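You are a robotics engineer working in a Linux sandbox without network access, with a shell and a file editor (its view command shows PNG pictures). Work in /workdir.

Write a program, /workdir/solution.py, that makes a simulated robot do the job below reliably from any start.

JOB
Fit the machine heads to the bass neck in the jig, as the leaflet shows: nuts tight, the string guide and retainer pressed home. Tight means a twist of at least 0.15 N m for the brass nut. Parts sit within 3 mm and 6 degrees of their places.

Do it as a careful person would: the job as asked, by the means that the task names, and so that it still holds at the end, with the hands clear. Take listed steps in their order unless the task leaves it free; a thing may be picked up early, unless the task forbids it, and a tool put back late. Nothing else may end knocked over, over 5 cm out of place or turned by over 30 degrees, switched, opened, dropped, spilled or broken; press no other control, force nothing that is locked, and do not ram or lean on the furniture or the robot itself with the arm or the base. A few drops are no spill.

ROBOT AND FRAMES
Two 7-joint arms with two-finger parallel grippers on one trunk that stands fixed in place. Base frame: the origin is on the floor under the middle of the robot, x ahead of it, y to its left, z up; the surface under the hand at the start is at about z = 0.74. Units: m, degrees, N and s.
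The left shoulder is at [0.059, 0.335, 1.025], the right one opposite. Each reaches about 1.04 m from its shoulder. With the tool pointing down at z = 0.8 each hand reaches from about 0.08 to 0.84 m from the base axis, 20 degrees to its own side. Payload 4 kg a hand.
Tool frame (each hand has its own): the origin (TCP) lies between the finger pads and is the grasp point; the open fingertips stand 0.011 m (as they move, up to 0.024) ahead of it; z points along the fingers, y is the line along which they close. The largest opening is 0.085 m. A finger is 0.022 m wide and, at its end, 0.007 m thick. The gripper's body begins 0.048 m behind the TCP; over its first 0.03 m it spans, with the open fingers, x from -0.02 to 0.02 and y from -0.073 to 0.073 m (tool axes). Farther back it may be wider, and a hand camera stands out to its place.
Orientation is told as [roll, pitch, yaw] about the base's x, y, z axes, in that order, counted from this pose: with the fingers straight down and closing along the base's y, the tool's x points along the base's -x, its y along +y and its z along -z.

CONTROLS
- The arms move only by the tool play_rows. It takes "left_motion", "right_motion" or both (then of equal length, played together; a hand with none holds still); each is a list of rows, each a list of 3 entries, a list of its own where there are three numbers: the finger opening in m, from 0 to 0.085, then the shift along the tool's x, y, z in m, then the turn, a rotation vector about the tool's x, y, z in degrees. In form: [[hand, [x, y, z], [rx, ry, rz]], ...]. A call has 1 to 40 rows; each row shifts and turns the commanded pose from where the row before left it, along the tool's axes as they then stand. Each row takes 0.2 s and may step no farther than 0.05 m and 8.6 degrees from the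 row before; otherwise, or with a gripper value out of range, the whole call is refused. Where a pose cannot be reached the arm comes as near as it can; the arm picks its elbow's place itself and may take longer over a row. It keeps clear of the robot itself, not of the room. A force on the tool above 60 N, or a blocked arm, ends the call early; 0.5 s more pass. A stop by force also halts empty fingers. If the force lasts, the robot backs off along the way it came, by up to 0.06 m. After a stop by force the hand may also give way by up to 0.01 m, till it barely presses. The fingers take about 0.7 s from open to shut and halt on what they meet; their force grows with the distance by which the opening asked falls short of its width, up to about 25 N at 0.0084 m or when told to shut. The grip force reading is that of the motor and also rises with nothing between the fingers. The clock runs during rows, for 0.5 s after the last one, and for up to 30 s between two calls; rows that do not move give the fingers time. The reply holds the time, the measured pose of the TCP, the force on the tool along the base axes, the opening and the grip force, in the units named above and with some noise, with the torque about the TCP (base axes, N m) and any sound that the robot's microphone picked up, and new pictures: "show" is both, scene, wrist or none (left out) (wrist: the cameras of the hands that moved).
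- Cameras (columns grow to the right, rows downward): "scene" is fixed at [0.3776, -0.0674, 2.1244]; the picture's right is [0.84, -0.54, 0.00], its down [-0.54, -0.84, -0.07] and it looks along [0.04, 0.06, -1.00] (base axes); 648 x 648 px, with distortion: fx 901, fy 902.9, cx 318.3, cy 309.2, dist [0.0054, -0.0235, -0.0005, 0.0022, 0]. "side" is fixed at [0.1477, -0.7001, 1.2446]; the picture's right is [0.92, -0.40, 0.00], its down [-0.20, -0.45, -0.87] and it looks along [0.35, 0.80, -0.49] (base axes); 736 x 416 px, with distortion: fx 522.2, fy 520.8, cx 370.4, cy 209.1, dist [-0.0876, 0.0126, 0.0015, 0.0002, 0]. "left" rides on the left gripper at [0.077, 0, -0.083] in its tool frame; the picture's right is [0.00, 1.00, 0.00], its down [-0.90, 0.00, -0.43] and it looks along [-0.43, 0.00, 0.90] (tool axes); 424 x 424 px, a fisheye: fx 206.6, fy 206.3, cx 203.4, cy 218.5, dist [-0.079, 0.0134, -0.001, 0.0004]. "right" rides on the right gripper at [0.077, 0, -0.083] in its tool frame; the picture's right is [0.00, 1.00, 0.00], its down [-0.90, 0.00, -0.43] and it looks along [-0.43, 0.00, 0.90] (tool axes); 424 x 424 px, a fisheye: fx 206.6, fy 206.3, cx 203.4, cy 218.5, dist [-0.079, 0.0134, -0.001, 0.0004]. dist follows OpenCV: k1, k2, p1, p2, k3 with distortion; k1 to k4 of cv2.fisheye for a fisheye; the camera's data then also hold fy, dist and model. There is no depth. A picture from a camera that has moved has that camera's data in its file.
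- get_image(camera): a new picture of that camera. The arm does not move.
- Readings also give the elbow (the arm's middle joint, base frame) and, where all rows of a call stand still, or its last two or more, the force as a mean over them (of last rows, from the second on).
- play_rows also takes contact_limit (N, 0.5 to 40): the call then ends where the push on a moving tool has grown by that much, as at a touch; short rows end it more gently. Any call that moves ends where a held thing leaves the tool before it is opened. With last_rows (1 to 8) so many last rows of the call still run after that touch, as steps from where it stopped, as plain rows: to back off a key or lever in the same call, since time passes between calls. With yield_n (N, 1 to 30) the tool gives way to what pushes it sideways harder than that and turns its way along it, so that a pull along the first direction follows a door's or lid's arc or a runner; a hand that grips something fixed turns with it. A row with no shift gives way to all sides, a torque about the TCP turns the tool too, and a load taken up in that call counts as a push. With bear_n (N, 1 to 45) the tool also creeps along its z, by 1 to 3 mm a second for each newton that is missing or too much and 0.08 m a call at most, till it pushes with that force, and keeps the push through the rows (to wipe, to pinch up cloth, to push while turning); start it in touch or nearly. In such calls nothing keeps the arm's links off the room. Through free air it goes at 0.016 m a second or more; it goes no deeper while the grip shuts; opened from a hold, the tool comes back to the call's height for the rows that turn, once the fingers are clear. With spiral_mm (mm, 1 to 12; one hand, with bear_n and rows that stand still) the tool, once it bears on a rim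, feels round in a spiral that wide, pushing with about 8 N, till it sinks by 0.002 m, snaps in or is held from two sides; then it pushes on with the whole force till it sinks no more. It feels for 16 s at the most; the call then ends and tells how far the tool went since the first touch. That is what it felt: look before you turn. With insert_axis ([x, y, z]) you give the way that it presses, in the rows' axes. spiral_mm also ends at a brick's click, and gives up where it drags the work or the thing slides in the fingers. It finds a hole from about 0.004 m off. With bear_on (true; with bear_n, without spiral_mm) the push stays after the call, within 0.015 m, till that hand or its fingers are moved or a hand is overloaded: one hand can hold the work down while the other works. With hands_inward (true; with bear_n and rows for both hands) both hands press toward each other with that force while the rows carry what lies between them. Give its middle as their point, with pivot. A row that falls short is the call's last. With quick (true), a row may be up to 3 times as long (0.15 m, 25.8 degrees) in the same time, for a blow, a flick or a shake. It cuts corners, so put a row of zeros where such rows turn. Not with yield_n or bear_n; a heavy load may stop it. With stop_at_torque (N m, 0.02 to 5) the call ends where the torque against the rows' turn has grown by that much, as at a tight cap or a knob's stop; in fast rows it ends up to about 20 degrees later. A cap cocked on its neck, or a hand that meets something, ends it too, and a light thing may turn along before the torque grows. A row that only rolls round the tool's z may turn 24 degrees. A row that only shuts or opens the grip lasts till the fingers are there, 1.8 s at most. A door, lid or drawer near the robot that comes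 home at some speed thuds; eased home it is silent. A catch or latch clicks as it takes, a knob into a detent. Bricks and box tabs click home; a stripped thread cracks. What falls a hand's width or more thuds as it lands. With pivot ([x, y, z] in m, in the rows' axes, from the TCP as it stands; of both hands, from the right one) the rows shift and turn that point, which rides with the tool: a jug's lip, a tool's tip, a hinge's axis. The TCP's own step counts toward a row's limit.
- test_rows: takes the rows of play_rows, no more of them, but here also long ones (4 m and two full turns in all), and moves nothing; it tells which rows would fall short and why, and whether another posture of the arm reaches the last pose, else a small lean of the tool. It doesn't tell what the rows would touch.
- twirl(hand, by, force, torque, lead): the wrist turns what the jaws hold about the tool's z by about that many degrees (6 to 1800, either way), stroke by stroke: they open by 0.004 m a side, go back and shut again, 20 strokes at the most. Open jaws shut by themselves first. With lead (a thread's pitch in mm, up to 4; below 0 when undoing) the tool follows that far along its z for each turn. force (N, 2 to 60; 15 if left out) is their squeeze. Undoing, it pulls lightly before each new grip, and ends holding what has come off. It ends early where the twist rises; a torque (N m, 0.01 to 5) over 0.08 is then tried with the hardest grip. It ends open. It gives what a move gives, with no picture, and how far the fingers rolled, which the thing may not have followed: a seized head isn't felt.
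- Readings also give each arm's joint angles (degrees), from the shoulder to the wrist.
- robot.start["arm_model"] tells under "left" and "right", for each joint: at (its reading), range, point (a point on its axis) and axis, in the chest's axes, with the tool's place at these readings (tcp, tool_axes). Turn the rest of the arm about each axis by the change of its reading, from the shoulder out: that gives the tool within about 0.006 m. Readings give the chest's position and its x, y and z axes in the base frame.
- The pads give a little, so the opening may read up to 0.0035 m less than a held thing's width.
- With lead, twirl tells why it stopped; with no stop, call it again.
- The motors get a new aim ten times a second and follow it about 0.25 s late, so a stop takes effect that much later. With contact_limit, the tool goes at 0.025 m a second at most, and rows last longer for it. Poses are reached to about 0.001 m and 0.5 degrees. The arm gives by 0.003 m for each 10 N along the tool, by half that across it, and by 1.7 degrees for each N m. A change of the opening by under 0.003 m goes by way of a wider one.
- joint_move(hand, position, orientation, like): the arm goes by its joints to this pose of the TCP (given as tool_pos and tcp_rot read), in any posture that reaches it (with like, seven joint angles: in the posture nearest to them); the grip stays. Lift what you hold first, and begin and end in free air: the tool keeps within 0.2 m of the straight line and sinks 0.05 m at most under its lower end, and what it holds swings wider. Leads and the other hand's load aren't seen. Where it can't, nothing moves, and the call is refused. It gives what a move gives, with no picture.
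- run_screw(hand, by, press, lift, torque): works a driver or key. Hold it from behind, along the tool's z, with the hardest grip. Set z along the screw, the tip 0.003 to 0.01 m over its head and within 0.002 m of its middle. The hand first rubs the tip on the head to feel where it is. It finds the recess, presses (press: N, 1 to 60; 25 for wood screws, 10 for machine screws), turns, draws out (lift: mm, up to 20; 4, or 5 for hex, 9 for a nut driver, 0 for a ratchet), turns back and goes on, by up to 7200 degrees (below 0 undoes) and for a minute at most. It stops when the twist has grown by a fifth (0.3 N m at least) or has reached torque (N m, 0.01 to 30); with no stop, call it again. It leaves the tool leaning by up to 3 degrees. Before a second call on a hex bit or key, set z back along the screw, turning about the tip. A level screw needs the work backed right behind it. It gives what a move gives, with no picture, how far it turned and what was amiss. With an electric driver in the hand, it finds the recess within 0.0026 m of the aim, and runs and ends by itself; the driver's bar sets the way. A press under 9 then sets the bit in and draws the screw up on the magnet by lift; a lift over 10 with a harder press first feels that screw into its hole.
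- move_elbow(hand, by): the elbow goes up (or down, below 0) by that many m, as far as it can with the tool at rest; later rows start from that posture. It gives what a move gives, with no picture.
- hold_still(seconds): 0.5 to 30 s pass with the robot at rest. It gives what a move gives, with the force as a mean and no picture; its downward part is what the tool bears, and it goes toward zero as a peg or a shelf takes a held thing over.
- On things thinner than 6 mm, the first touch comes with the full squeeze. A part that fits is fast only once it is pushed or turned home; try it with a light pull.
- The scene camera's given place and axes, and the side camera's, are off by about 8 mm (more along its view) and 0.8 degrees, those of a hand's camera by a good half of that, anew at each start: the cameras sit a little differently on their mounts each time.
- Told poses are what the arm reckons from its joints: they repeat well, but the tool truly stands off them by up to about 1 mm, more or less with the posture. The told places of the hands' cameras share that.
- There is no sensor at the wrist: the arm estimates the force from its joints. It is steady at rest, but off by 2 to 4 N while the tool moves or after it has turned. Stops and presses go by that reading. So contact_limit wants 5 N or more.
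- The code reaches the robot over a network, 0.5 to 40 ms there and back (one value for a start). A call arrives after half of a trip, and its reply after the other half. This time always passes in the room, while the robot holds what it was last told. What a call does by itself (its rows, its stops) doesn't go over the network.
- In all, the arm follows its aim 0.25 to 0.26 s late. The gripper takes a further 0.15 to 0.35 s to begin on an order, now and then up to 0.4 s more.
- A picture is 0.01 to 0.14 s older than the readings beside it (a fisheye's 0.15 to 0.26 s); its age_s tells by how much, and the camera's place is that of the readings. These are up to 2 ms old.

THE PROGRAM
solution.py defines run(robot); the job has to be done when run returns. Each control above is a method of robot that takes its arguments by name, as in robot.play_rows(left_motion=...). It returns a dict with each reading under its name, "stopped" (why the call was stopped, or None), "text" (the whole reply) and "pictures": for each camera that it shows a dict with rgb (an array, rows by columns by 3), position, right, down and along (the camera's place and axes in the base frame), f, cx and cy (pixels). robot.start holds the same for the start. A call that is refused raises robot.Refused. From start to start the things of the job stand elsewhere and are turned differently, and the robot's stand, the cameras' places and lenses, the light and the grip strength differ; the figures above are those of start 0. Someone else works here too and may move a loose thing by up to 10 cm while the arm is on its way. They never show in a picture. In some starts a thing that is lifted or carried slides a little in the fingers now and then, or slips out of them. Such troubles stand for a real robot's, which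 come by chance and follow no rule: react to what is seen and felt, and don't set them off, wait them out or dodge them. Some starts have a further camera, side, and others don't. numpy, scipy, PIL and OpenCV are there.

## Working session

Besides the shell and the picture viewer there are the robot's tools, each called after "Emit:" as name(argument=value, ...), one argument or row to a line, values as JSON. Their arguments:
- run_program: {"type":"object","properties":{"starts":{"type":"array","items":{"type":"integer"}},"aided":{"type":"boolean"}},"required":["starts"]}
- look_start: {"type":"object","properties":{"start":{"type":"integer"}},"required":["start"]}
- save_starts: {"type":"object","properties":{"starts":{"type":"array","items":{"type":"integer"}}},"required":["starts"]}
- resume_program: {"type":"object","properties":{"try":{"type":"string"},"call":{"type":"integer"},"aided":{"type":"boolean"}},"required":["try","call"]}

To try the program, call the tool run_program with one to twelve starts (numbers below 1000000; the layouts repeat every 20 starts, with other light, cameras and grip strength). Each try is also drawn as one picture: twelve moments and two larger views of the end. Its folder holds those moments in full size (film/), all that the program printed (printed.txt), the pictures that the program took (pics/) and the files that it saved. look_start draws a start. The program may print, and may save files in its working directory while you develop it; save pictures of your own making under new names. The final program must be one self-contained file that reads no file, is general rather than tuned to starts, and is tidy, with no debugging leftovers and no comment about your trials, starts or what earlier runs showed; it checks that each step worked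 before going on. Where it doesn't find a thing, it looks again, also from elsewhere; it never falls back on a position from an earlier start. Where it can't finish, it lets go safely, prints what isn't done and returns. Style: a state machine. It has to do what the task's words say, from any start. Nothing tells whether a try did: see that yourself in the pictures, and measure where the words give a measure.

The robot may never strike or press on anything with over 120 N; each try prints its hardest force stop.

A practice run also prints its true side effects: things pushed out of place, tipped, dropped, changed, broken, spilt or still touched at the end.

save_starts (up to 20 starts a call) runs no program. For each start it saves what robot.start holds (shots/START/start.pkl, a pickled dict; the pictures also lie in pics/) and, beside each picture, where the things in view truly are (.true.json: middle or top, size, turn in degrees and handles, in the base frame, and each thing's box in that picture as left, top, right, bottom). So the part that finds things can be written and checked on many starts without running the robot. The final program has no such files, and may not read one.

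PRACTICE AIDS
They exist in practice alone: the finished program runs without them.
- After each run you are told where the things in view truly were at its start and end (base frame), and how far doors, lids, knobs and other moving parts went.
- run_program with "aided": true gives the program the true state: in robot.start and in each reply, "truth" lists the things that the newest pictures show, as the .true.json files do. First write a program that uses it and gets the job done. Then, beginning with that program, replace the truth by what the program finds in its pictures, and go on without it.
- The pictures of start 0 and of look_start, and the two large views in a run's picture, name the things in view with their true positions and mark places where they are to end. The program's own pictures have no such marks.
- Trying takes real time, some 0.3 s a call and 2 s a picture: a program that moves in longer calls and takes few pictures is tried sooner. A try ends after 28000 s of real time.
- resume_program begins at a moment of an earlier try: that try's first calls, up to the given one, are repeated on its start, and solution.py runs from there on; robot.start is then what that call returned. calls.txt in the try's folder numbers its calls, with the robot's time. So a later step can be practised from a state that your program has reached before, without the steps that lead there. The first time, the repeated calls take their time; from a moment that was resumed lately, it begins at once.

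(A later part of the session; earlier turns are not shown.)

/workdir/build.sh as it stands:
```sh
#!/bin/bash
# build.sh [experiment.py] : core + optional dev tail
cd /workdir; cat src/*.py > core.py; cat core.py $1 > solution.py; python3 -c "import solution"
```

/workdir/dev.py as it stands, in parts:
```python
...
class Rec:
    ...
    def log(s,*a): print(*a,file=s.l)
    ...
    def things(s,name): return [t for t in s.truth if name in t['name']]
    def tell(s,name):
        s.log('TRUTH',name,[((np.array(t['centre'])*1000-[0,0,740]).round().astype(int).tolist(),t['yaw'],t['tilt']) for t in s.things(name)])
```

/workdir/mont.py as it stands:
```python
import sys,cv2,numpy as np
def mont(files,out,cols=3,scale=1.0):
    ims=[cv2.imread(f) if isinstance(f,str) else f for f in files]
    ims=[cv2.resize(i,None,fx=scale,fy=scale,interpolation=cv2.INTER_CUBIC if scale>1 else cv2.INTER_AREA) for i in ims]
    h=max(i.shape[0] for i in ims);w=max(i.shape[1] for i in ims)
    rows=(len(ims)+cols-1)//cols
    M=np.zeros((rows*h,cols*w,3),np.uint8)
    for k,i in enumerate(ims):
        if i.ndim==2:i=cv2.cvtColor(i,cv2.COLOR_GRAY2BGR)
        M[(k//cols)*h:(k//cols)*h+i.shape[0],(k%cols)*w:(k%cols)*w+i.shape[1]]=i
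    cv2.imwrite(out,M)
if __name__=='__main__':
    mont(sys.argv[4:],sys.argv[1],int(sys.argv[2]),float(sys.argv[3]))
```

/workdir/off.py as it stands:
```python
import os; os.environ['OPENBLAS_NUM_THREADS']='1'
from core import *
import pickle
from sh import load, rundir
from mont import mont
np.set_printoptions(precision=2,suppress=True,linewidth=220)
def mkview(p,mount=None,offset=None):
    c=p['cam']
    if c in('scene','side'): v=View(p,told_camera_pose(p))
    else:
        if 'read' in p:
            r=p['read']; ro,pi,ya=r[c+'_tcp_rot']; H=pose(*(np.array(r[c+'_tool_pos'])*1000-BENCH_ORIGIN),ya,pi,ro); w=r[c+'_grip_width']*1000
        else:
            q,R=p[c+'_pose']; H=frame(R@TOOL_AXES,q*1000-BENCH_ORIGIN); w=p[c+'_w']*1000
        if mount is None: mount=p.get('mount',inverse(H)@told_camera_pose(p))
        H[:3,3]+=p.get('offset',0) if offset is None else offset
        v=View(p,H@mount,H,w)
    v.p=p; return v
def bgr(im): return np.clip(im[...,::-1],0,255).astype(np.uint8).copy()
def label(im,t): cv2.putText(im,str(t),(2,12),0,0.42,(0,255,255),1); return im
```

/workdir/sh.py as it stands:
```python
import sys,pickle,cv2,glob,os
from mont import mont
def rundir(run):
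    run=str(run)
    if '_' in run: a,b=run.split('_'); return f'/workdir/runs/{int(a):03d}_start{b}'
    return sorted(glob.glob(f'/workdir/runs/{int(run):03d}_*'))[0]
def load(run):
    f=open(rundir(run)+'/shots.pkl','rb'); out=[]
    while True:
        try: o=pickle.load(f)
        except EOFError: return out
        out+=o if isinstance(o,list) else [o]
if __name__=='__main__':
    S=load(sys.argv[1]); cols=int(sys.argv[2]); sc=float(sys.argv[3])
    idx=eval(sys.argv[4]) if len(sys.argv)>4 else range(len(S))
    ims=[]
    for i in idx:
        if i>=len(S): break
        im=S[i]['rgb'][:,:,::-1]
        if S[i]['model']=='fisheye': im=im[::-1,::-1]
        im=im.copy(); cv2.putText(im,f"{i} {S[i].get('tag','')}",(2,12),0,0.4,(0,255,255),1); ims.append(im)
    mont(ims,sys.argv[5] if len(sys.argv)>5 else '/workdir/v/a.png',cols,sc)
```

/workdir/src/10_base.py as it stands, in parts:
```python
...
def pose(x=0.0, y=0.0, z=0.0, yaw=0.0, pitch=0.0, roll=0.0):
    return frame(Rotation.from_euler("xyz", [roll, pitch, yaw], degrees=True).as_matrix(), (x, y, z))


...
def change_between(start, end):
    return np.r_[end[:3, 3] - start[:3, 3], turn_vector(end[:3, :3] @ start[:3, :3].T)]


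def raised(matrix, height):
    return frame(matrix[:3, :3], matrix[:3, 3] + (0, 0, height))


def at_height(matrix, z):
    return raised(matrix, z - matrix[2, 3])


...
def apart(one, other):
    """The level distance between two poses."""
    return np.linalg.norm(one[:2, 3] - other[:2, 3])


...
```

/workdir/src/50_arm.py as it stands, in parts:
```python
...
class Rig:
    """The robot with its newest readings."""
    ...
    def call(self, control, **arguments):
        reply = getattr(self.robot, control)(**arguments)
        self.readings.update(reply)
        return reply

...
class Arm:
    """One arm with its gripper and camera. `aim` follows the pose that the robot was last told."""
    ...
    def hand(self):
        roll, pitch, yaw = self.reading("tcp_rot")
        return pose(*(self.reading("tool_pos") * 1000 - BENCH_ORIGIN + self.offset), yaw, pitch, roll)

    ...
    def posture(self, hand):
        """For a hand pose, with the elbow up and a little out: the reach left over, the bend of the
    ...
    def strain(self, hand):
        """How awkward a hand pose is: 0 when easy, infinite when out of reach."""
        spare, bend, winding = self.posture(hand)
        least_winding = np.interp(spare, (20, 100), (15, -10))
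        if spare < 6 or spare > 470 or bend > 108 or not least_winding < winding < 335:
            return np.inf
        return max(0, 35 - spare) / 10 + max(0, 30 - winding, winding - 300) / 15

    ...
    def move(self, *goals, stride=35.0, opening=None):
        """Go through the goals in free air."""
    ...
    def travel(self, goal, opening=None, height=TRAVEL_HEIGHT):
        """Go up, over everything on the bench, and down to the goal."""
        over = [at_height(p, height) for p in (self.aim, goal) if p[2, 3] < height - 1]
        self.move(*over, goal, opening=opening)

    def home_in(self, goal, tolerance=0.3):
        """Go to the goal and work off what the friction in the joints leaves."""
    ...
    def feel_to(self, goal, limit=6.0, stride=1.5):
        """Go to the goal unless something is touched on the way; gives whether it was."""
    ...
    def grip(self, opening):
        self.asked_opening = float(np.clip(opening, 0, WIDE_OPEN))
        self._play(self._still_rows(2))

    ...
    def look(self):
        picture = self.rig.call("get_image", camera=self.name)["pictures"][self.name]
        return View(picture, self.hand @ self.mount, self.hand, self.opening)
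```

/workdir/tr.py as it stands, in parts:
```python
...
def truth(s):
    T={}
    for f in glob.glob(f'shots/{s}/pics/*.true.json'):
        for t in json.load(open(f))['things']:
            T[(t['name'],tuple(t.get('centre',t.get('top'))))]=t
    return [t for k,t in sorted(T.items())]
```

View /workdir/v/a.png

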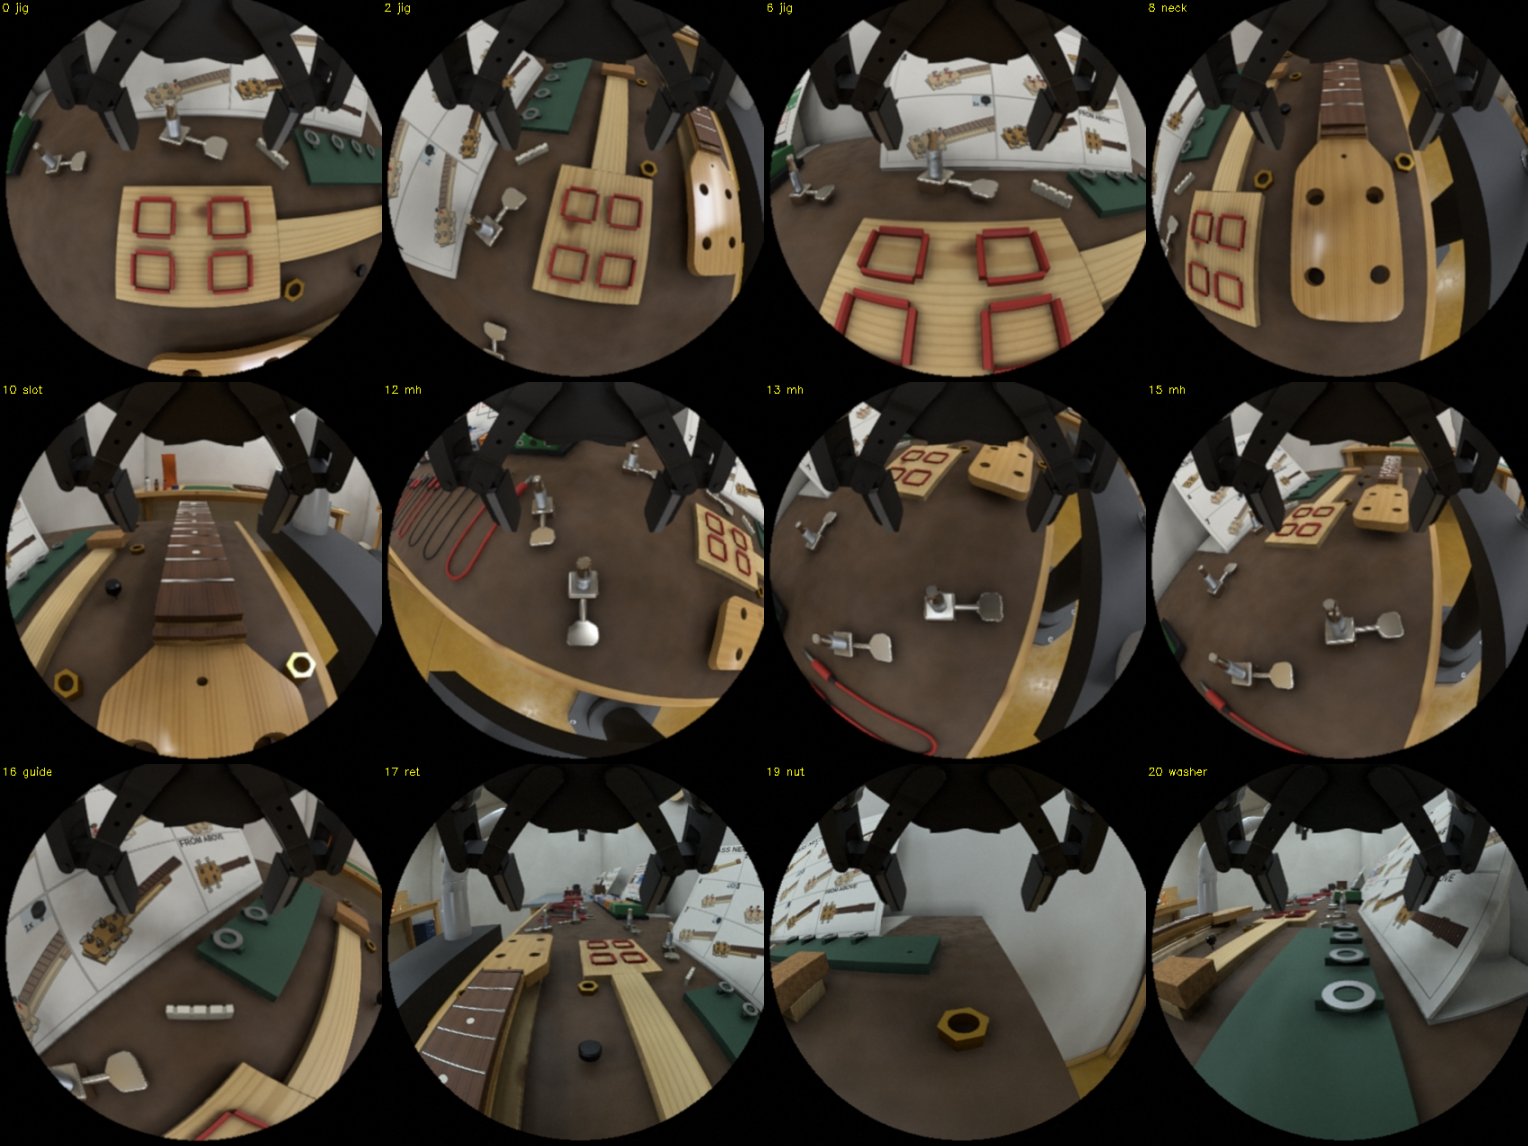

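```bash
cd /workdir; python3 -c "
import numpy as np; print(np.load('v/ba1.npy')[:21].round(2))"
mkdir -p ex; cat > ex/common.py <<'E'

import sys; sys.path.insert(0,'/workdir')
from dev import Rec
def setup(robot):
    R=Rec(robot); rig=Rig(R)
    if 'arm_model' not in robot.start or not robot.start.get('pictures',{}).get('left') or not robot.start.get('pictures',{}).get('right'):
        import pickle
        s0=pickle.load(open('/workdir/shots/%d/start.pkl'%(R.id%20),'rb'))
        R.log('resume keys',list(robot.start))
        pics={c:robot.get_image(camera=c)['pictures'][c] for c in('left','right')}
        R.start={**s0,**robot.start,'pictures':pics}; rig=Rig(R)
    L,Rr=Arm(rig,'left'),Arm(rig,'right'); R.arms={'left':L,'right':Rr}
    return R,rig,L,Rr
def tp(t,z=0): return pose(t['centre'][0]*1000,t['centre'][1]*1000,z,t['yaw'])
JIG=pose(485.0,133.6,0,-90)
def best(arm,*options):
    return min(options,key=lambda o:sum(arm.strain(p) for p in o))
E
cat > ex/e5.py <<'E'
def run(robot):
    R,rig,L,Rr=setup(robot)
    from tr import truth
    import os; cwd=os.getcwd(); os.chdir('/workdir'); T=truth(0); os.chdir(cwd)
    Rr.travel(pose(400,-420,250,-30))
    heads=[tp(t)@pose(yaw=-90)@pose(-22) for t in T if 'machine' in t['name']]
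    seats=[JIG@pose(a,b,12,90*np.sign(b)) for a,b in((32,-24),(-32,-24),(-32,24),(32,24))]
    for yaw,z in((0,110),(90,90),(180,110),(270,90)):
        L.travel(pose(485,133,z,yaw)@pose(50)); L.look()
    for h,s in zip(heads,seats):
        L.travel(pose(h[0,3],h[1,3],130,60)@pose(40)); L.look()
        t=min(R.things('machine'),key=lambda t:apart(tp(t),h)); h=tp(t)@pose(yaw=-90)@pose(-22)
        z=6.5+23.8 if R.id!=40 else 22+24
        a,b=best(L,*[(h@pose(z=z,yaw=y),s@pose(z=z,yaw=y)) for y in(0,180)])
        L.travel(raised(a,70),opening=44); L.look()
        L.move(raised(a,12)); L.home_in(a); L.look(); L.grip(0); L.look()
        L.move(raised(a,30)); L.look()
        L.travel(raised(b,25),height=115); L.home_in(raised(b,9)); L.look()
        R.log('touch',L.feel_to(raised(b,-3)),change_between(b,L.hand)); L.look()
        L.grip(40); L.move(raised(b,75)); L.look(); R.tell('machine')
    for yaw,z in((0,110),(90,110),(180,110),(270,110)):
        L.travel(pose(485,133,z,yaw)@pose(50),opening=85); L.look()
E
cat ex/common.py ex/e5.py > ex/t.py; ./build.sh ex/t.py
```

```text
[ 3.4344e+02  9.9620e+01  1.6500e+00  7.7732e+02  3.1940e+01  2.3960e+01
  7.3800e+00  6.9810e+01  2.2400e+00  4.8497e+02  1.2764e+02  8.0000e-02
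  7.2740e+01  5.5200e+01  7.5147e+02 -2.8000e-01  2.7500e+00  2.6100e+00
 -1.0000e-01 -2.5000e-01  8.0000e-02]
```

Emit:
run_program(
  starts=[0,20,40],
  aided=true,
)

```text
start 0: the program crashed; ended at 125 s after 96 calls; force stops 0; side effects: none; picture: runs/005_start0/film.png
truly, at the start (base frame, m): machine head middle [0.595, 0.132, 0.77], turned -21.0 degrees; machine head middle [0.408, 0.398, 0.77], turned -63.0 degrees; machine head middle [0.328, 0.317, 0.77], turned -69.0 degrees; machine head middle [0.572, 0.298, 0.77], turned 4.0 degrees; bass neck middle [0.348, -0.079, 0.774], turned -88.0 degrees; washer middle [0.606, -0.02, 0.758], turned -90.0 degrees; washer middle [0.606, -0.074, 0.758], turned -90.0 degrees; washer middle [0.606, -0.128, 0.758], turned -90.0 degrees; washer middle [0.606, -0.182, 0.758], turned -90.0 degrees; brass nut middle [0.433, 0.037, 0.744], turned -41.0 degrees; brass nut middle [0.277, 0.015, 0.744], turned 16.0 degrees; brass nut middle [0.482, -0.306, 0.744], turned -165.0 degrees; brass nut middle [0.434, -0.176, 0.744], turned -39.0 degrees; white string guide middle [0.584, 0.042, 0.745], turned 131.0 degrees; black string retainer middle [0.426, -0.067, 0.75], turned 38.0 degrees; cork neck cradle middle [0.348, -0.078, 0.751], turned -88.0 degrees
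truly, at the end (base frame, m): machine head middle [0.563, 0.157, 0.751], turned 163.0 degrees; machine head middle [0.439, 0.165, 0.782], turned -90.0 degrees; machine head middle [0.439, 0.101, 0.782], turned -90.0 degrees; machine head middle [0.531, 0.164, 0.782], turned 89.0 degrees; bass neck middle [0.348, -0.079, 0.774], turned -88.0 degrees; washer middle [0.606, -0.02, 0.758], turned -90.0 degrees; washer middle [0.606, -0.074, 0.758], turned -90.0 degrees; washer middle [0.606, -0.128, 0.758], turned -90.0 degrees; washer middle [0.606, -0.182, 0.758], turned -90.0 degrees; brass nut middle [0.433, 0.037, 0.744], turned -41.0 degrees; brass nut middle [0.277, 0.015, 0.744], turned 16.0 degrees; brass nut middle [0.482, -0.306, 0.744], turned -165.0 degrees; brass nut middle [0.434, -0.176, 0.744], turned -39.0 degrees; white string guide middle [0.584, 0.042, 0.745], turned 131.0 degrees; black string retainer middle [0.426, -0.067, 0.75], turned 38.0 degrees; neck leaflet middle [0.741, 0.021, 0.873], turned -89.0 degrees
Traceback (most recent call last):
  File "solution.py", line 431, in run
    L.travel(raised(b,25),height=115); L.home_in(raised(b,9)); L.look()
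    ~~~~~~~~^^^^^^^^^^^^^^^^^^^^^^^^^
  File "solution.py", line 357, in travel
    self.move(*over, goal, opening=opening)
    ~~~~~~~~~^^^^^^^^^^^^^^^^^^^^^^^^^^^^^^
  File "solution.py", line 351, in move
    raise Setback(f"the {self.name} hand fell short of its goal ({stopped or 'out of reach'})")
<run_path>.Setback: the left hand fell short of its goal (stopped in row 7 (left hand): the held thing left the tool; the commanded pose is now the measured one)

start 20: the program ran to its end; ended at 157 s after 118 calls; force stops 0; side effects: none; picture: runs/005_start20/film.png
truly, at the start (base frame, m): machine head middle [0.595, 0.132, 0.77], turned -21.0 degrees; machine head middle [0.408, 0.398, 0.77], turned -63.0 degrees; machine head middle [0.328, 0.317, 0.77], turned -69.0 degrees; machine head middle [0.572, 0.299, 0.77], turned 4.0 degrees; bass neck middle [0.348, -0.079, 0.774], turned -88.0 degrees; washer middle [0.606, -0.02, 0.758], turned -90.0 degrees; washer middle [0.606, -0.074, 0.758], turned -90.0 degrees; washer middle [0.606, -0.128, 0.758], turned -90.0 degrees; washer middle [0.606, -0.182, 0.758], turned -90.0 degrees; brass nut middle [0.433, 0.037, 0.744], turned -41.0 degrees; brass nut middle [0.277, 0.015, 0.744], turned 16.0 degrees; brass nut middle [0.482, -0.306, 0.744], turned -165.0 degrees; brass nut middle [0.434, -0.176, 0.744], turned -39.0 degrees; white string guide middle [0.584, 0.043, 0.745], turned 131.0 degrees; black string retainer middle [0.426, -0.067, 0.75], turned 38.0 degrees; cork neck cradle middle [0.348, -0.078, 0.751], turned -88.0 degrees
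truly, at the end (base frame, m): machine head middle [0.531, 0.101, 0.782], turned 90.0 degrees; machine head middle [0.439, 0.166, 0.782], turned -90.0 degrees; machine head middle [0.439, 0.101, 0.782], turned -90.0 degrees; machine head middle [0.531, 0.165, 0.782], turned 90.0 degrees; bass neck middle [0.348, -0.079, 0.774], turned -88.0 degrees; washer middle [0.606, -0.02, 0.758], turned -90.0 degrees; washer middle [0.606, -0.074, 0.758], turned -90.0 degrees; washer middle [0.606, -0.128, 0.758], turned -90.0 degrees; washer middle [0.606, -0.182, 0.758], turned -90.0 degrees; brass nut middle [0.433, 0.037, 0.744], turned -41.0 degrees; brass nut middle [0.277, 0.015, 0.744], turned 16.0 degrees; brass nut middle [0.482, -0.306, 0.744], turned -165.0 degrees; brass nut middle [0.434, -0.176, 0.744], turned -39.0 degrees; white string guide middle [0.584, 0.043, 0.745], turned 131.0 degrees; black string retainer middle [0.426, -0.067, 0.75], turned 38.0 degrees; cork neck cradle middle [0.348, -0.078, 0.751], turned -88.0 degrees

start 40: the program ran to its end; ended at 153 s after 111 calls; force stops 0; side effects: none; picture: runs/005_start40/film.png
truly, at the start (base frame, m): machine head middle [0.595, 0.132, 0.77], turned -21.0 degrees; machine head middle [0.408, 0.398, 0.77], turned -63.0 degrees; machine head middle [0.328, 0.317, 0.77], turned -69.0 degrees; machine head middle [0.572, 0.299, 0.77], turned 4.0 degrees; bass neck middle [0.348, -0.079, 0.774], turned -88.0 degrees; washer middle [0.606, -0.02, 0.758], turned -90.0 degrees; washer middle [0.606, -0.074, 0.758], turned -90.0 degrees; washer middle [0.606, -0.128, 0.758], turned -90.0 degrees; washer middle [0.606, -0.182, 0.758], turned -90.0 degrees; brass nut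 middle [0.433, 0.037, 0.744], turned -41.0 degrees; brass nut middle [0.277, 0.015, 0.744], turned 16.0 degrees; brass nut middle [0.482, -0.306, 0.744], turned -165.0 degrees; brass nut middle [0.434, -0.176, 0.744], turned -39.0 degrees; white string guide middle [0.584, 0.043, 0.745], turned 131.0 degrees; black string retainer middle [0.426, -0.067, 0.75], turned 38.0 degrees; green parts board middle [0.585, -0.14, 0.748], turned -90.0 degrees
truly, at the end (base frame, m): machine head middle [0.531, 0.101, 0.782], turned 90.0 degrees; machine head middle [0.439, 0.166, 0.782], turned -90.0 degrees; machine head middle [0.439, 0.101, 0.782], turned -89.0 degrees; machine head middle [0.531, 0.165, 0.782], turned 91.0 degrees; bass neck middle [0.348, -0.079, 0.774], turned -88.0 degrees; washer middle [0.606, -0.02, 0.758], turned -90.0 degrees; washer middle [0.606, -0.074, 0.758], turned -90.0 degrees; washer middle [0.606, -0.128, 0.758], turned -90.0 degrees; washer middle [0.606, -0.182, 0.758], turned -90.0 degrees; brass nut middle [0.433, 0.037, 0.744], turned -41.0 degrees; brass nut middle [0.277, 0.015, 0.744], turned 16.0 degrees; brass nut middle [0.482, -0.306, 0.744], turned -165.0 degrees; brass nut middle [0.434, -0.176, 0.744], turned -39.0 degrees; white string guide middle [0.584, 0.043, 0.745], turned 131.0 degrees; black string retainer middle [0.426, -0.067, 0.75], turned 38.0 degrees; cork neck cradle middle [0.348, -0.078, 0.751], turned -88.0 degrees
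```

```bash
cd /workdir; grep -v PIC runs/005_start0/log.txt | tail -22 | cut -c1-260; grep -E "touch|feel_to" runs/005_start20/log.txt runs/005_start40/log.txt | cut -c1-250; python3 sh.py 5_20 4 0.9 "[5,6,7,8,9,10,11,13,15,17,36,37]"
```

```text
  #69 94s l home_in/move [3] p[509.3, 165.2, 50.3] r[0.2, 0.0, -180.0] F[0.0, 1.6, 0.0] M[-0.21, 0.01, -0.11] w27.9/25.2 q[24, 41, 6, 99, -7, 40, -14]
  #70 95s l home_in/move [2] p[509.2, 165.3, 51.4] r[0.2, 0.1, -180.0] F[-0.8, 1.5, -0.7] M[-0.26, -0.09, -0.1] w27.9/24.8 q[24, 41, 6, 99, -7, 40, -14]
  #71 96s l home_in/move [2] p[508.9, 166.1, 51.4] r[-0.3, 0.3, -180.0] F[0.0, 0.1, -0.9] M[-0.06, 0.02, -0.02] w27.9/24.9 q[24, 41, 7, 100, -6, 40, -15]
  #72 96s l home_in/move [2] p[509.0, 165.9, 51.2] r[-0.1, -0.4, -180.0] F[-0.1, 0.1, -2.2] M[0.0, -0.04, -0.03] w27.9/24.4 q[24, 41, 6, 99, -6, 41, -14]
  #73 98s l home_in/move [2] p[509.1, 166.0, 51.2] r[0.2, 0.1, -180.0] F[-0.5, 0.9, -1.9] M[-0.17, -0.03, -0.02] w27.9/24.8 q[24, 41, 6, 99, -7, 40, -14]
  #74 98s l home_in/move [2] p[508.9, 166.0, 51.1] r[0.2, 0.0, -180.0] F[0.1, 0.8, -1.8] M[-0.17, 0.04, 0.02] w27.9/25.3 q[24, 41, 6, 99, -7, 40, -14]
  #75 99s l home_in/move [2] p[509.1, 164.6, 51.7] r[-0.3, 0.3, -180.0] F[0.5, 1.2, -1.5] M[-0.24, 0.07, -0.04] w27.9/24.9 q[25, 41, 7, 99, -6, 40, -15]
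  #77 102s l feel_to [('left_motion', 11), ('contact_limit', 6.0)] p[508.9, 164.8, 42.9] r[-0.2, 0.3, -180.0] F[-0.2, -0.6, 1.4] M[0.07, -0.03, -0.01] w27.9/25.0 q[24, 42, 6, 100, -6, 39, -15] stopped in row 11 (left hand): TOUCH
touch True [-0.1 -0.8  0.6  0.2 -0.3  0. ]
  #79 103s l grip [2] p[508.9, 164.7, 42.9] r[-0.2, 0.3, -180.0] F[-0.4, -0.1, 1.4] M[0.02, -0.03, 0.01] w40.5/0.1 q[24, 42, 6, 100, -6, 39, -15]
  #80 105s l move [6] p[508.9, 164.6, 117.3] r[0.0, -0.2, -179.9] F[0.5, -0.2, -0.5] M[0.02, 0.18, -0.03] w40.5/0.1 q[25, 35, 7, 96, -5, 50, -15]
TRUTH machine [([595, 132, 30], -21.0, 0), ([439, 165, 42], -90.0, 0), ([439, 101, 42], -90.0, 0), ([531, 164, 42], 90.0, 0)]
  #82 110s l travel/move [20] p[623.0, 187.2, 129.7] r[0.2, 0.1, 59.9] F[-0.3, -0.6, 1.0] M[0.21, -0.07, 0.09] w40.5/0.1 q[2, 48, -23, 70, 19, 66, 93]
  #84 116s l travel/move [29] p[602.3, 152.3, 99.8] r[-0.1, 0.2, -111.0] F[0.2, -1.6, 1.3] M[0.36, 0.05, -0.07] w44.5/0.0 q[30, 48, 23, 76, -19, 60, -73]
  #86 117s l move [3] p[602.6, 152.2, 41.8] r[-0.2, 0.2, -111.0] F[-0.1, -0.4, 0.9] M[0.14, -0.01, 0.01] w44.5/0.1 q[30, 52, 22, 78, -21, 54, -72]
  #87 118s l home_in/move [2] p[603.0, 153.0, 30.3] r[-0.1, 0.2, -111.0] F[0.9, 0.8, 0.6] M[0.01, 0.07, 0.0] w44.1/0.2 q[29, 53, 21, 79, -21, 52, -72]
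  #88 119s l home_in/move [2] p[602.9, 153.0, 30.3] r[-0.1, 0.2, -111.0] F[0.9, 0.4, 0.8] M[0.08, 0.04, 0.01] w44.1/0.1 q[29, 53, 21, 79, -21, 52, -72]
  #89 120s l home_in/move [2] p[602.6, 152.1, 30.0] r[0.1, -0.2, -110.6] F[-0.1, -1.0, 2.1] M[0.31, -0.02, 0.02] w44.5/0.1 q[29, 53, 21, 79, -22, 52, -72]
  #90 121s l home_in/move [2] p[602.9, 152.8, 30.8] r[0.1, -0.2, -111.1] F[0.7, -0.4, 1.2] M[0.29, 0.12, 0.01] w44.5/0.0 q[29, 53, 21, 79, -22, 52, -71]
  #92 122s l grip [2] p[603.0, 152.8, 31.0] r[0.1, -0.2, -111.1] F[0.1, -0.3, 1.1] M[0.27, 0.03, 0.02] w27.9/25.1 q[29, 53, 21, 79, -22, 52, -71]
  #94 123s l move [2] p[603.5, 152.3, 61.0] r[0.1, -0.2, -111.1] F[0.6, -0.6, 1.4] M[0.12, 0.08, 0.02] w13.7/14.2 q[30, 50, 22, 78, -21, 55, -72]
  #96 125s l travel/move [38] p[595.5, 148.8, 114.1] r[-0.1, -0.2, -131.5] F[-0.1, -1.5, 0.9] M[0.24, 0.04, -0.06] w0.0/15.4 q[28, 45, 18, 77, -15, 61, -56] stopped in row 7 (left hand): the held thing left the tool; the commanded pose is now the measured one
runs/005_start20/log.txt:  #30 47s l feel_to [('left_motion', 10), ('contact_limit', 6.0)] p[460.6, 100.9, 42.5] r[0.2, -0.1, -179.8] F[1.2, -0.7, 0.0] M[0.16, 0.23, 0.19] w28.1/22.5 q[30, 41, 1, 103, -2, 37, -28] stopped in row 10 (left hand): TOUCH
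runs/005_start20/log.txt:touch True [-0.4 -0.7  0.2 -0.2  0.1  0.2]
runs/005_start20/log.txt:  #51 73s l feel_to [('left_motion', 10), ('contact_limit', 6.0)] p[461.0, 165.6, 42.5] r[-0.1, 0.0, 180.0] F[-1.1, -0.1, 0.0] M[0.16, -0.24, -0.04] w28.1/23.0 q[22, 38, 0, 108, 0, 33, -22] stopped in row 10 (left hand): TOUC
runs/005_start20/log.txt:touch True [ 0.   0.   0.2  0.1  0.  -0. ]
runs/005_start20/log.txt:  #79 104s l feel_to [('left_motion', 11), ('contact_limit', 6.0)] p[507.7, 165.5, 45.1] r[-0.1, 0.3, -179.6] F[-0.9, -1.0, 0.8] M[0.08, -0.02, 0.16] w28.1/22.8 q[21, 42, 2, 100, -2, 38, -19] stopped in row 9 (left hand): TOU
runs/005_start20/log.txt:touch True [-1.3 -0.1  2.8  0.1 -0.3  0.4]
runs/005_start20/log.txt:  #106 141s l feel_to [('left_motion', 11), ('contact_limit', 6.0)] p[507.9, 101.2, 45.0] r[0.0, 0.3, -0.3] F[-2.6, -1.8, -0.4] M[0.04, -0.03, 0.06] w28.1/22.7 q[3, 52, -42, 92, 42, 52, 120] stopped in row 9 (left hand): TOUC
runs/005_start20/log.txt:touch True [-1.1 -0.4  2.7  0.   0.3 -0.3]
runs/005_start40/log.txt:  #34 51s l feel_to [('left_motion', 11), ('contact_limit', 6.0)] p[460.8, 101.3, 57.9] r[-0.1, 0.0, -179.9] F[0.6, 0.0, 0.9] M[-0.15, 0.11, 0.08] w13.6/23.6 q[27, 39, -4, 102, 4, 39, -33] stopped in row 11 (left hand): TOUCH
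runs/005_start40/log.txt:touch True [-0.2 -0.3 -0.1  0.1  0.   0.1]
runs/005_start40/log.txt:  #53 75s l feel_to [('left_motion', 10), ('contact_limit', 6.0)] p[461.3, 165.6, 58.6] r[0.0, 0.0, 179.9] F[-0.3, 1.6, 2.0] M[-0.2, -0.11, 0.01] w13.6/23.7 q[20, 37, -4, 108, 4, 36, -26] stopped in row 8 (left hand): TOUCH
runs/005_start40/log.txt:touch True [ 0.3  0.   0.6  0.   0.  -0.1]
runs/005_start40/log.txt:  #72 98s l feel_to [('left_motion', 11), ('contact_limit', 6.0)] p[509.4, 165.3, 58.0] r[0.1, 0.0, -179.8] F[-1.0, 1.2, 4.3] M[-0.04, 0.1, 0.07] w13.6/23.6 q[19, 40, -1, 99, 1, 41, -21]
runs/005_start40/log.txt:touch False [ 0.4 -0.3  0.  -0.1 -0.   0.2]
runs/005_start40/log.txt:  #99 137s l feel_to [('left_motion', 10), ('contact_limit', 6.0)] p[509.6, 101.3, 58.5] r[0.0, -0.2, 0.2] F[1.6, 0.2, -0.1] M[-0.05, 0.28, 0.01] w13.6/24.0 q[1, 52, -45, 92, 43, 54, 119] stopped in row 10 (left hand): TOUCH
runs/005_start40/log.txt:touch True [ 0.6 -0.3  0.5  0.  -0.2  0.2]
```

View /workdir/v/a.png

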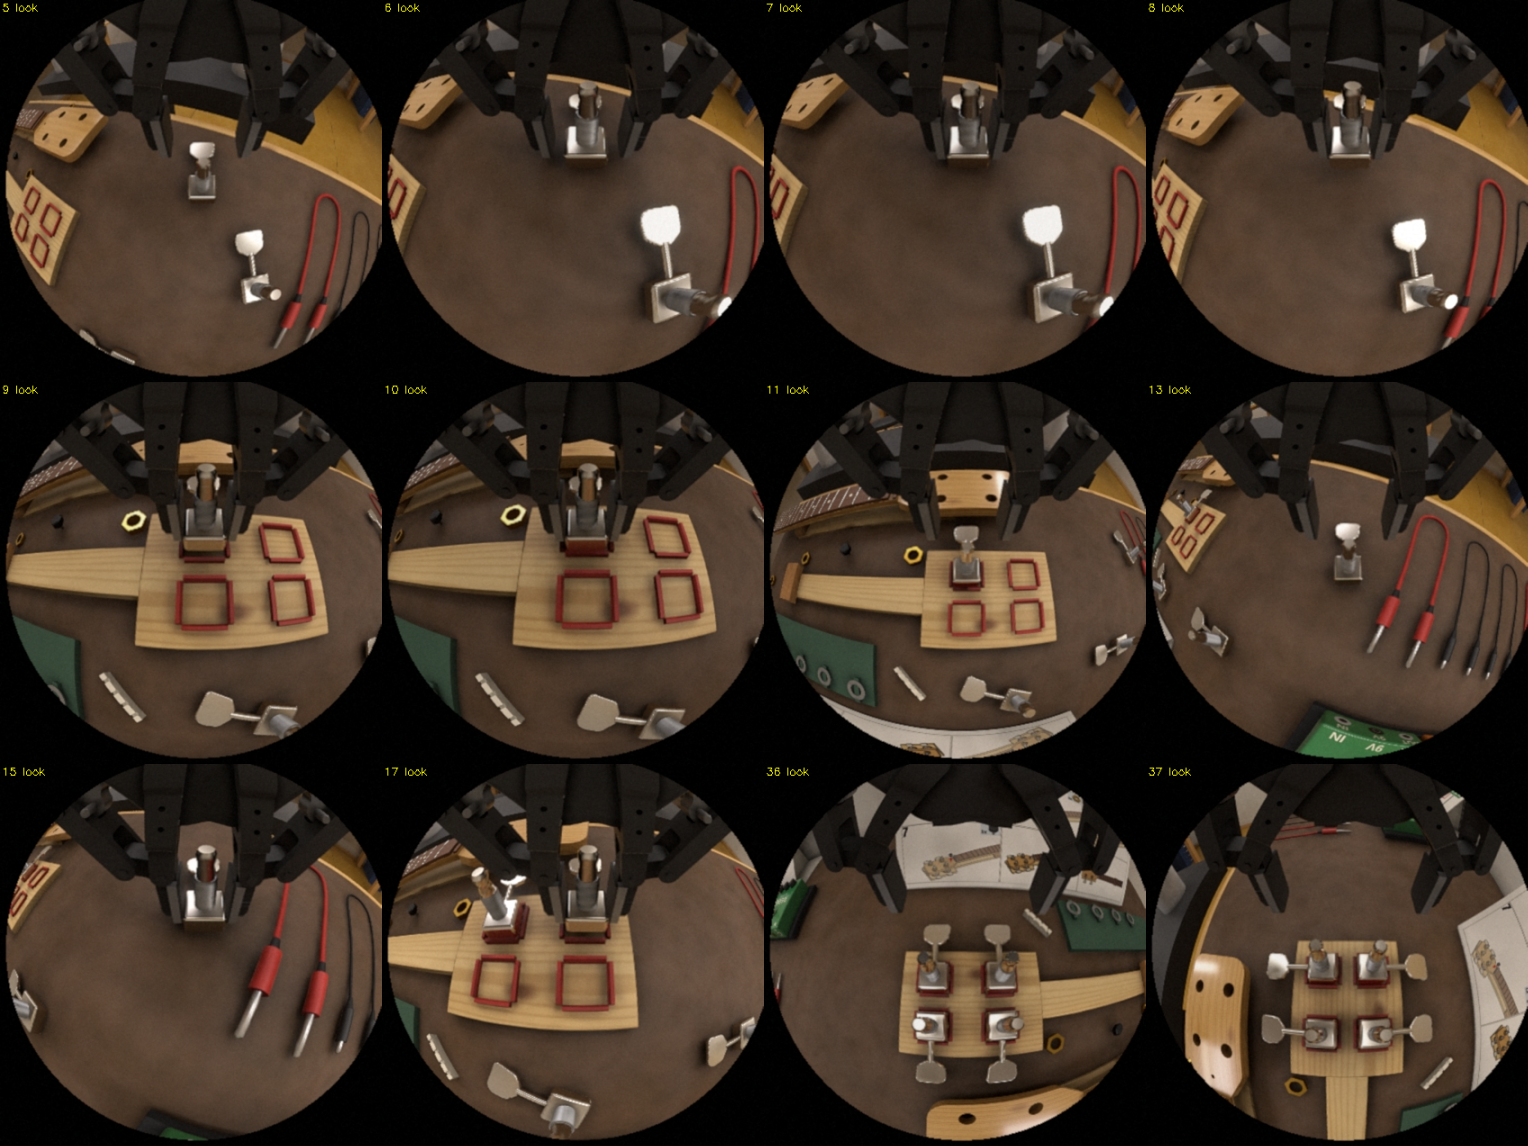

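```bash
cd /workdir; ls runs/005_start0/film; python3 - <<'E'
from off import *
import glob
S=load('5_0'); print(len(S))
for p in S[-3:]: print([(t['centre'],t['yaw'],t['tilt'],t['foot_top_z']) for t in p['truth'] if 'machine' in t['name']])
ims=[bgr(p['rgb'])[::-1,::-1] for p in S[-2:]]
f=sorted(glob.glob('runs/005_start0/film/*'))
ims+=[cv2.resize(cv2.imread(x),None,fx=.7,fy=.7) for x in f[-2:]]
mont(ims,'v/a.png',2,1)
E
tail -3 runs/005_start0/calls.txt | cut -c1-400
```

```text
00_0s.png
01_13s.png
02_24s.png
03_35s.png
04_48s.png
05_60s.png
06_68s.png
07_80s.png
08_93s.png
09_105s.png
10_116s.png
11_125s.png
33
[([0.595, 0.132, 0.77], -21.0, 0, [0.74, 0.799]), ([0.439, 0.165, 0.782], -90.0, 0, [0.752, 0.811]), ([0.439, 0.101, 0.782], -90.0, 0, [0.752, 0.811]), ([0.531, 0.164, 0.782], 90.0, 0, [0.752, 0.811])]
[([0.595, 0.131, 0.77], -21.0, 0, [0.74, 0.8]), ([0.439, 0.165, 0.782], -90.0, 0, [0.752, 0.811]), ([0.439, 0.101, 0.782], -90.0, 0, [0.752, 0.811]), ([0.531, 0.164, 0.782], 90.0, 0, [0.752, 0.811])]
[([0.596, 0.136, 0.77], -25.0, 0, [0.74, 0.8]), ([0.439, 0.165, 0.782], -90.0, 0, [0.752, 0.811]), ([0.439, 0.101, 0.782], -90.0, 0, [0.752, 0.811]), ([0.531, 0.164, 0.782], 90.0, 0, [0.752, 0.811])]
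94 123.0 s play_rows
95 123.0 s get_image
96 124.9 s play_rows
```

View /workdir/v/a.png

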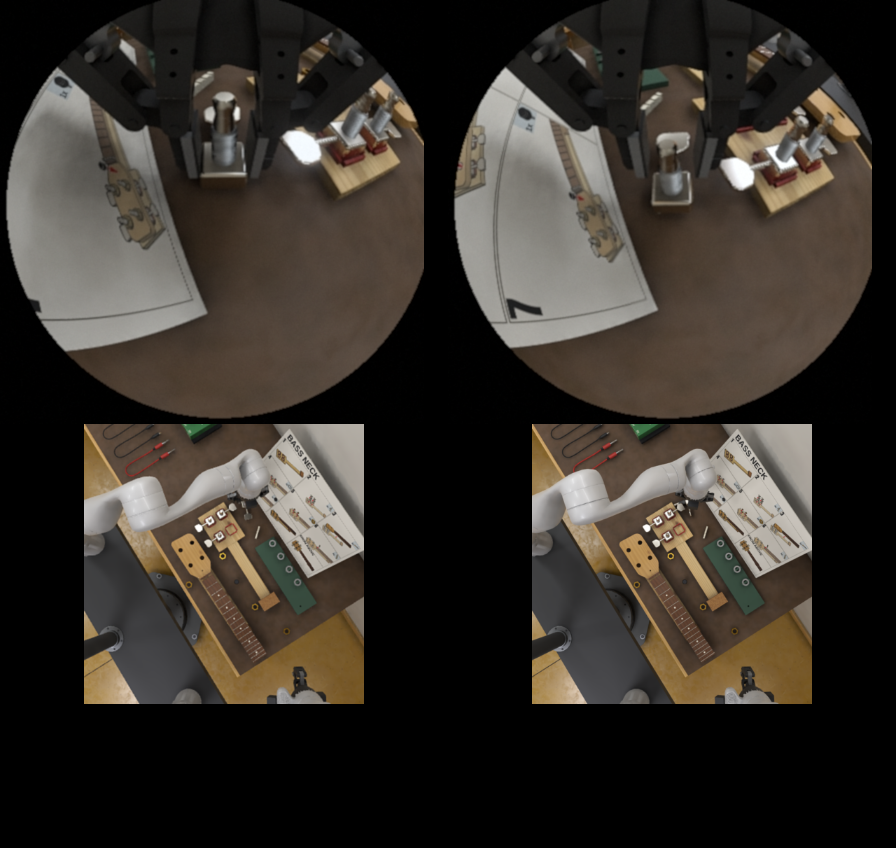

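```bash
cd /workdir; cat > ex/e6.py <<'E'
def run(robot):
    R,rig,L,Rr=setup(robot)
    N=pose(343.4,99.6,22,-88.35)
    L.travel(JIG@pose(-60,0,110,0,-35),opening=85); L.look()
    g=pose(175,0,4+21)
    a,b=best(Rr,*[(N@g@pose(yaw=y),JIG@pose(z=26)@g@pose(yaw=y)) for y in(0,180)])
    R.log('strain',[(Rr.posture(N@g@pose(yaw=y)),Rr.posture(JIG@pose(z=26)@g@pose(yaw=y))) for y in (0,180)])
    Rr.travel(raised(a,70),opening=72); Rr.look()
    Rr.move(raised(a,12)); Rr.home_in(a); Rr.look(); rig.call('hold_still',seconds=0.6); Rr.grip(0); Rr.look()
    Rr.move(raised(a,8),stride=4); rig.call('hold_still',seconds=0.6); Rr.look(); R.tell('bass neck')
    Rr.move(at_height(a,b[2,3]+62),raised(b,62),stride=15); Rr.look(); L.look(); R.tell('bass neck')
    Rr.home_in(raised(b,52)); Rr.look(); L.look(); R.tell('bass neck')
    R.log('touch',Rr.feel_to(raised(b,30),limit=6,stride=2.5),change_between(b,Rr.hand)); Rr.look(); L.look(); R.tell('bass neck')
    R.log('touch',Rr.feel_to(raised(b,-3),limit=8,stride=2.5),change_between(b,Rr.hand)); Rr.look(); L.look(); R.tell('bass neck'); R.tell('machine')
    if Rr.hand[2,3]-b[2,3]>4:
        for d in ((1.5,0),(0,1.5),(-1.5,0),(0,-1.5),(0,0)):
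            Rr.move(at_height(b,Rr.aim[2,3])@pose(*d),stride=1)
            R.log('touch',Rr.feel_to(raised(b,-3)@pose(*d),limit=8,stride=2.5),change_between(b,Rr.hand)); L.look(); R.tell('bass neck')
            if Rr.hand[2,3]-b[2,3]<4: break
    Rr.grip(72); Rr.move(raised(b,90)); Rr.look(); L.look(); R.tell('bass neck'); R.tell('machine')
E
cat ex/common.py ex/e6.py > ex/t.py; ./build.sh ex/t.py
```

```text
(no output)
```

Emit:
resume_program(
  try="005_start20",
  call=118,
  aided=true,
)

```text
start 20: the program ran to its end; ended at 187 s after 32 calls; force stops 0; side effects: none; picture: runs/006_start20/film.png
truly, at the start (base frame, m): machine head middle [0.595, 0.132, 0.77], turned -21.0 degrees; machine head middle [0.408, 0.398, 0.77], turned -63.0 degrees; machine head middle [0.328, 0.317, 0.77], turned -69.0 degrees; machine head middle [0.572, 0.299, 0.77], turned 4.0 degrees; bass neck middle [0.348, -0.079, 0.774], turned -88.0 degrees; washer middle [0.606, -0.02, 0.758], turned -90.0 degrees; washer middle [0.606, -0.074, 0.758], turned -90.0 degrees; washer middle [0.606, -0.128, 0.758], turned -90.0 degrees; washer middle [0.606, -0.182, 0.758], turned -90.0 degrees; brass nut middle [0.433, 0.037, 0.744], turned -41.0 degrees; brass nut middle [0.277, 0.015, 0.744], turned 16.0 degrees; brass nut middle [0.482, -0.306, 0.744], turned -165.0 degrees; brass nut middle [0.434, -0.176, 0.744], turned -39.0 degrees; white string guide middle [0.584, 0.043, 0.745], turned 131.0 degrees; black string retainer middle [0.426, -0.067, 0.75], turned 38.0 degrees; cork neck cradle middle [0.348, -0.078, 0.751], turned -88.0 degrees
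truly, at the end (base frame, m): machine head middle [0.531, 0.101, 0.782], turned 90.0 degrees; machine head middle [0.439, 0.166, 0.782], turned -90.0 degrees; machine head middle [0.439, 0.101, 0.782], turned -90.0 degrees; machine head middle [0.531, 0.165, 0.782], turned 90.0 degrees; bass neck middle [0.485, -0.045, 0.78], turned -90.0 degrees; washer middle [0.606, -0.02, 0.758], turned -90.0 degrees; washer middle [0.606, -0.074, 0.758], turned -90.0 degrees; washer middle [0.606, -0.128, 0.758], turned -90.0 degrees; washer middle [0.606, -0.182, 0.758], turned -90.0 degrees; brass nut middle [0.433, 0.037, 0.744], turned -41.0 degrees; brass nut middle [0.277, 0.015, 0.744], turned 16.0 degrees; brass nut middle [0.482, -0.306, 0.744], turned -165.0 degrees; brass nut middle [0.434, -0.176, 0.744], turned -39.0 degrees; white string guide middle [0.584, 0.043, 0.745], turned 131.0 degrees; black string retainer middle [0.426, -0.067, 0.75], turned 38.0 degrees; green parts board middle [0.585, -0.14, 0.748], turned -90.0 degrees
```

```bash
cd /workdir; grep -v PIC runs/006_start20/log.txt | cut -c1-230; python3 sh.py 6_20 4 0.9 "[3,5,6,7,8,9,10,12,13,14,15,16]"
```

```text
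resume keys ['stopped', 'text', 'clock', 'left_tool_pos', 'left_tcp_rot', 'left_contact_force', 'left_moment', 'left_grip_width', 'left_gripper_force', 'left_joint angles', 'left_elbow', 'right_tool_pos', 'right_tcp_rot', 'right_c
  #1 160s l travel/move [10] p[484.1, 193.7, 109.7] r[0.0, -34.8, -90.0] F[-1.0, 0.9, 0.2] M[0.16, -0.21, -0.08] w84.8/0.1 q[-13, 37, -11, 109, -42, 45, -53]
strain [((np.float64(340.1315856775591), np.float64(37.37197290925521), np.float64(170.30070951971572)), (np.float64(212.74845772341678), np.float64(50.14849297203419), np.float64(150.1519323015052))), ((np.float64(340.13158567755
  #3 163s r travel/move [15] p[348.5, -75.1, 116.2] r[0.2, 0.0, -88.3] F[-0.8, 1.0, 4.0] M[-0.07, 0.37, -0.42] w72.3/0.0 q[37, 26, -6, 114, 4, 40, 46]
  #5 164s r move [3] p[348.2, -75.2, 58.6] r[0.0, -0.1, -88.4] F[-0.6, 0.5, 3.3] M[-0.03, 0.36, -0.39] w72.3/0.1 q[37, 33, -6, 117, 6, 30, 44]
  #6 165s r home_in/move [2] p[348.5, -75.2, 47.4] r[0.0, -0.1, -88.3] F[-0.8, 1.2, 4.0] M[-0.08, 0.49, -0.36] w72.3/0.0 q[38, 34, -5, 117, 6, 28, 44]
  #8 166s l  hold_still[0.6] p[484.2, 193.7, 109.9] r[0.0, -34.8, -90.0] F[-1.6, 0.5, 1.2] M[0.33, -0.29, -0.17] w84.8/0.1 q[-13, 37, -11, 109, -42, 45, -53]
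  #8 166s r  hold_still[0.6] p[348.6, -75.2, 47.7] r[0.0, -0.1, -88.4] F[-1.1, 1.1, 3.4] M[-0.04, 0.38, -0.4] w72.3/0.1 q[38, 34, -5, 117, 6, 28, 44]
  #9 168s r grip [2] p[348.4, -75.2, 47.7] r[0.0, -0.1, -88.3] F[-1.2, 0.4, 6.1] M[-0.01, 0.43, -0.42] w46.9/22.6 q[38, 34, -5, 117, 6, 29, 44]
  #11 170s r move [3] p[348.7, -75.6, 54.6] r[0.0, 0.0, -88.4] F[-0.9, 1.3, -2.3] M[-0.02, 0.43, -0.49] w46.9/22.9 q[37, 33, -6, 117, 6, 30, 44]
  #12 171s l  hold_still[0.6] p[484.2, 193.7, 109.9] r[0.0, -34.8, -90.0] F[-0.7, 0.8, 2.0] M[0.45, -0.21, -0.13] w84.8/0.0 q[-13, 37, -11, 109, -42, 45, -53]
  #12 171s r  hold_still[0.6] p[348.6, -75.5, 54.5] r[0.0, 0.0, -88.3] F[-1.0, 1.2, -2.4] M[-0.03, 0.36, -0.5] w46.9/22.9 q[37, 33, -6, 117, 6, 30, 44]
TRUTH bass neck [([349, -79, 41], -88.0, 0)]
  #14 175s r move [19] p[485.5, -41.4, 112.0] r[0.1, 0.1, -90.0] F[-1.8, 0.1, -1.4] M[0.06, 0.31, -0.48] w46.9/23.0 q[31, 39, -5, 88, 4, 52, 52]
TRUTH bass neck [([485, -46, 99], -90.0, 2)]
  #17 176s r home_in/move [2] p[484.9, -41.8, 103.0] r[0.1, 0.0, -90.0] F[-0.3, 1.1, 0.6] M[-0.02, 0.51, -0.4] w46.9/22.3 q[31, 40, -5, 89, 4, 51, 52]
  #18 177s r home_in/move [2] p[485.1, -41.6, 103.3] r[0.1, 0.1, -90.0] F[-0.9, 1.1, 0.3] M[-0.03, 0.35, -0.46] w46.9/22.7 q[31, 40, -5, 89, 4, 51, 52]
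TRUTH bass neck [([485, -46, 90], -90.0, 2)]
  #21 180s r feel_to [('right_motion', 11), ('contact_limit', 6)] p[485.8, -41.4, 80.3] r[0.1, 0.1, -90.0] F[1.4, -0.3, -2.5] M[0.02, 0.12, 0.13] w46.9/22.6 q[31, 42, -5, 90, 5, 48, 52]
touch False [ 0.8  0.  29.3  0.1 -0.1 -0. ]
TRUTH bass neck [([486, -45, 67], -90.0, 2)]
  #24 183s r feel_to [('right_motion', 16), ('contact_limit', 8)] p[485.6, -41.5, 53.5] r[0.1, 0.0, -90.0] F[-1.4, 0.1, -2.8] M[0.14, -0.09, -0.07] w46.9/22.5 q[32, 44, -4, 91, 4, 45, 53] stopped in row 15 (right hand): TOUCH
touch True [ 0.6 -0.1  2.5  0.  -0.1 -0. ]
TRUTH bass neck [([485, -45, 40], -90.0, 0)]
TRUTH machine [([531, 101, 42], 90.0, 0), ([439, 166, 42], -90.0, 0), ([439, 101, 42], -90.0, 0), ([531, 165, 42], 90.0, 0)]
  #27 185s r grip [2] p[485.6, -41.5, 53.6] r[0.1, 0.0, -90.0] F[-0.6, 0.4, -0.8] M[0.04, -0.09, -0.07] w72.3/0.2 q[32, 44, -4, 91, 4, 45, 53]
  #28 187s r move [6] p[485.3, -41.0, 141.1] r[0.1, 0.1, -90.0] F[-1.5, 1.2, -2.5] M[-0.11, -0.04, -0.24] w72.3/0.1 q[31, 37, -5, 86, 4, 57, 53]
TRUTH bass neck [([485, -45, 40], -90.0, 0)]
TRUTH machine [([531, 101, 42], 90.0, 0), ([439, 166, 42], -90.0, 0), ([439, 101, 42], -90.0, 0), ([531, 165, 42], 90.0, 0)]
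```

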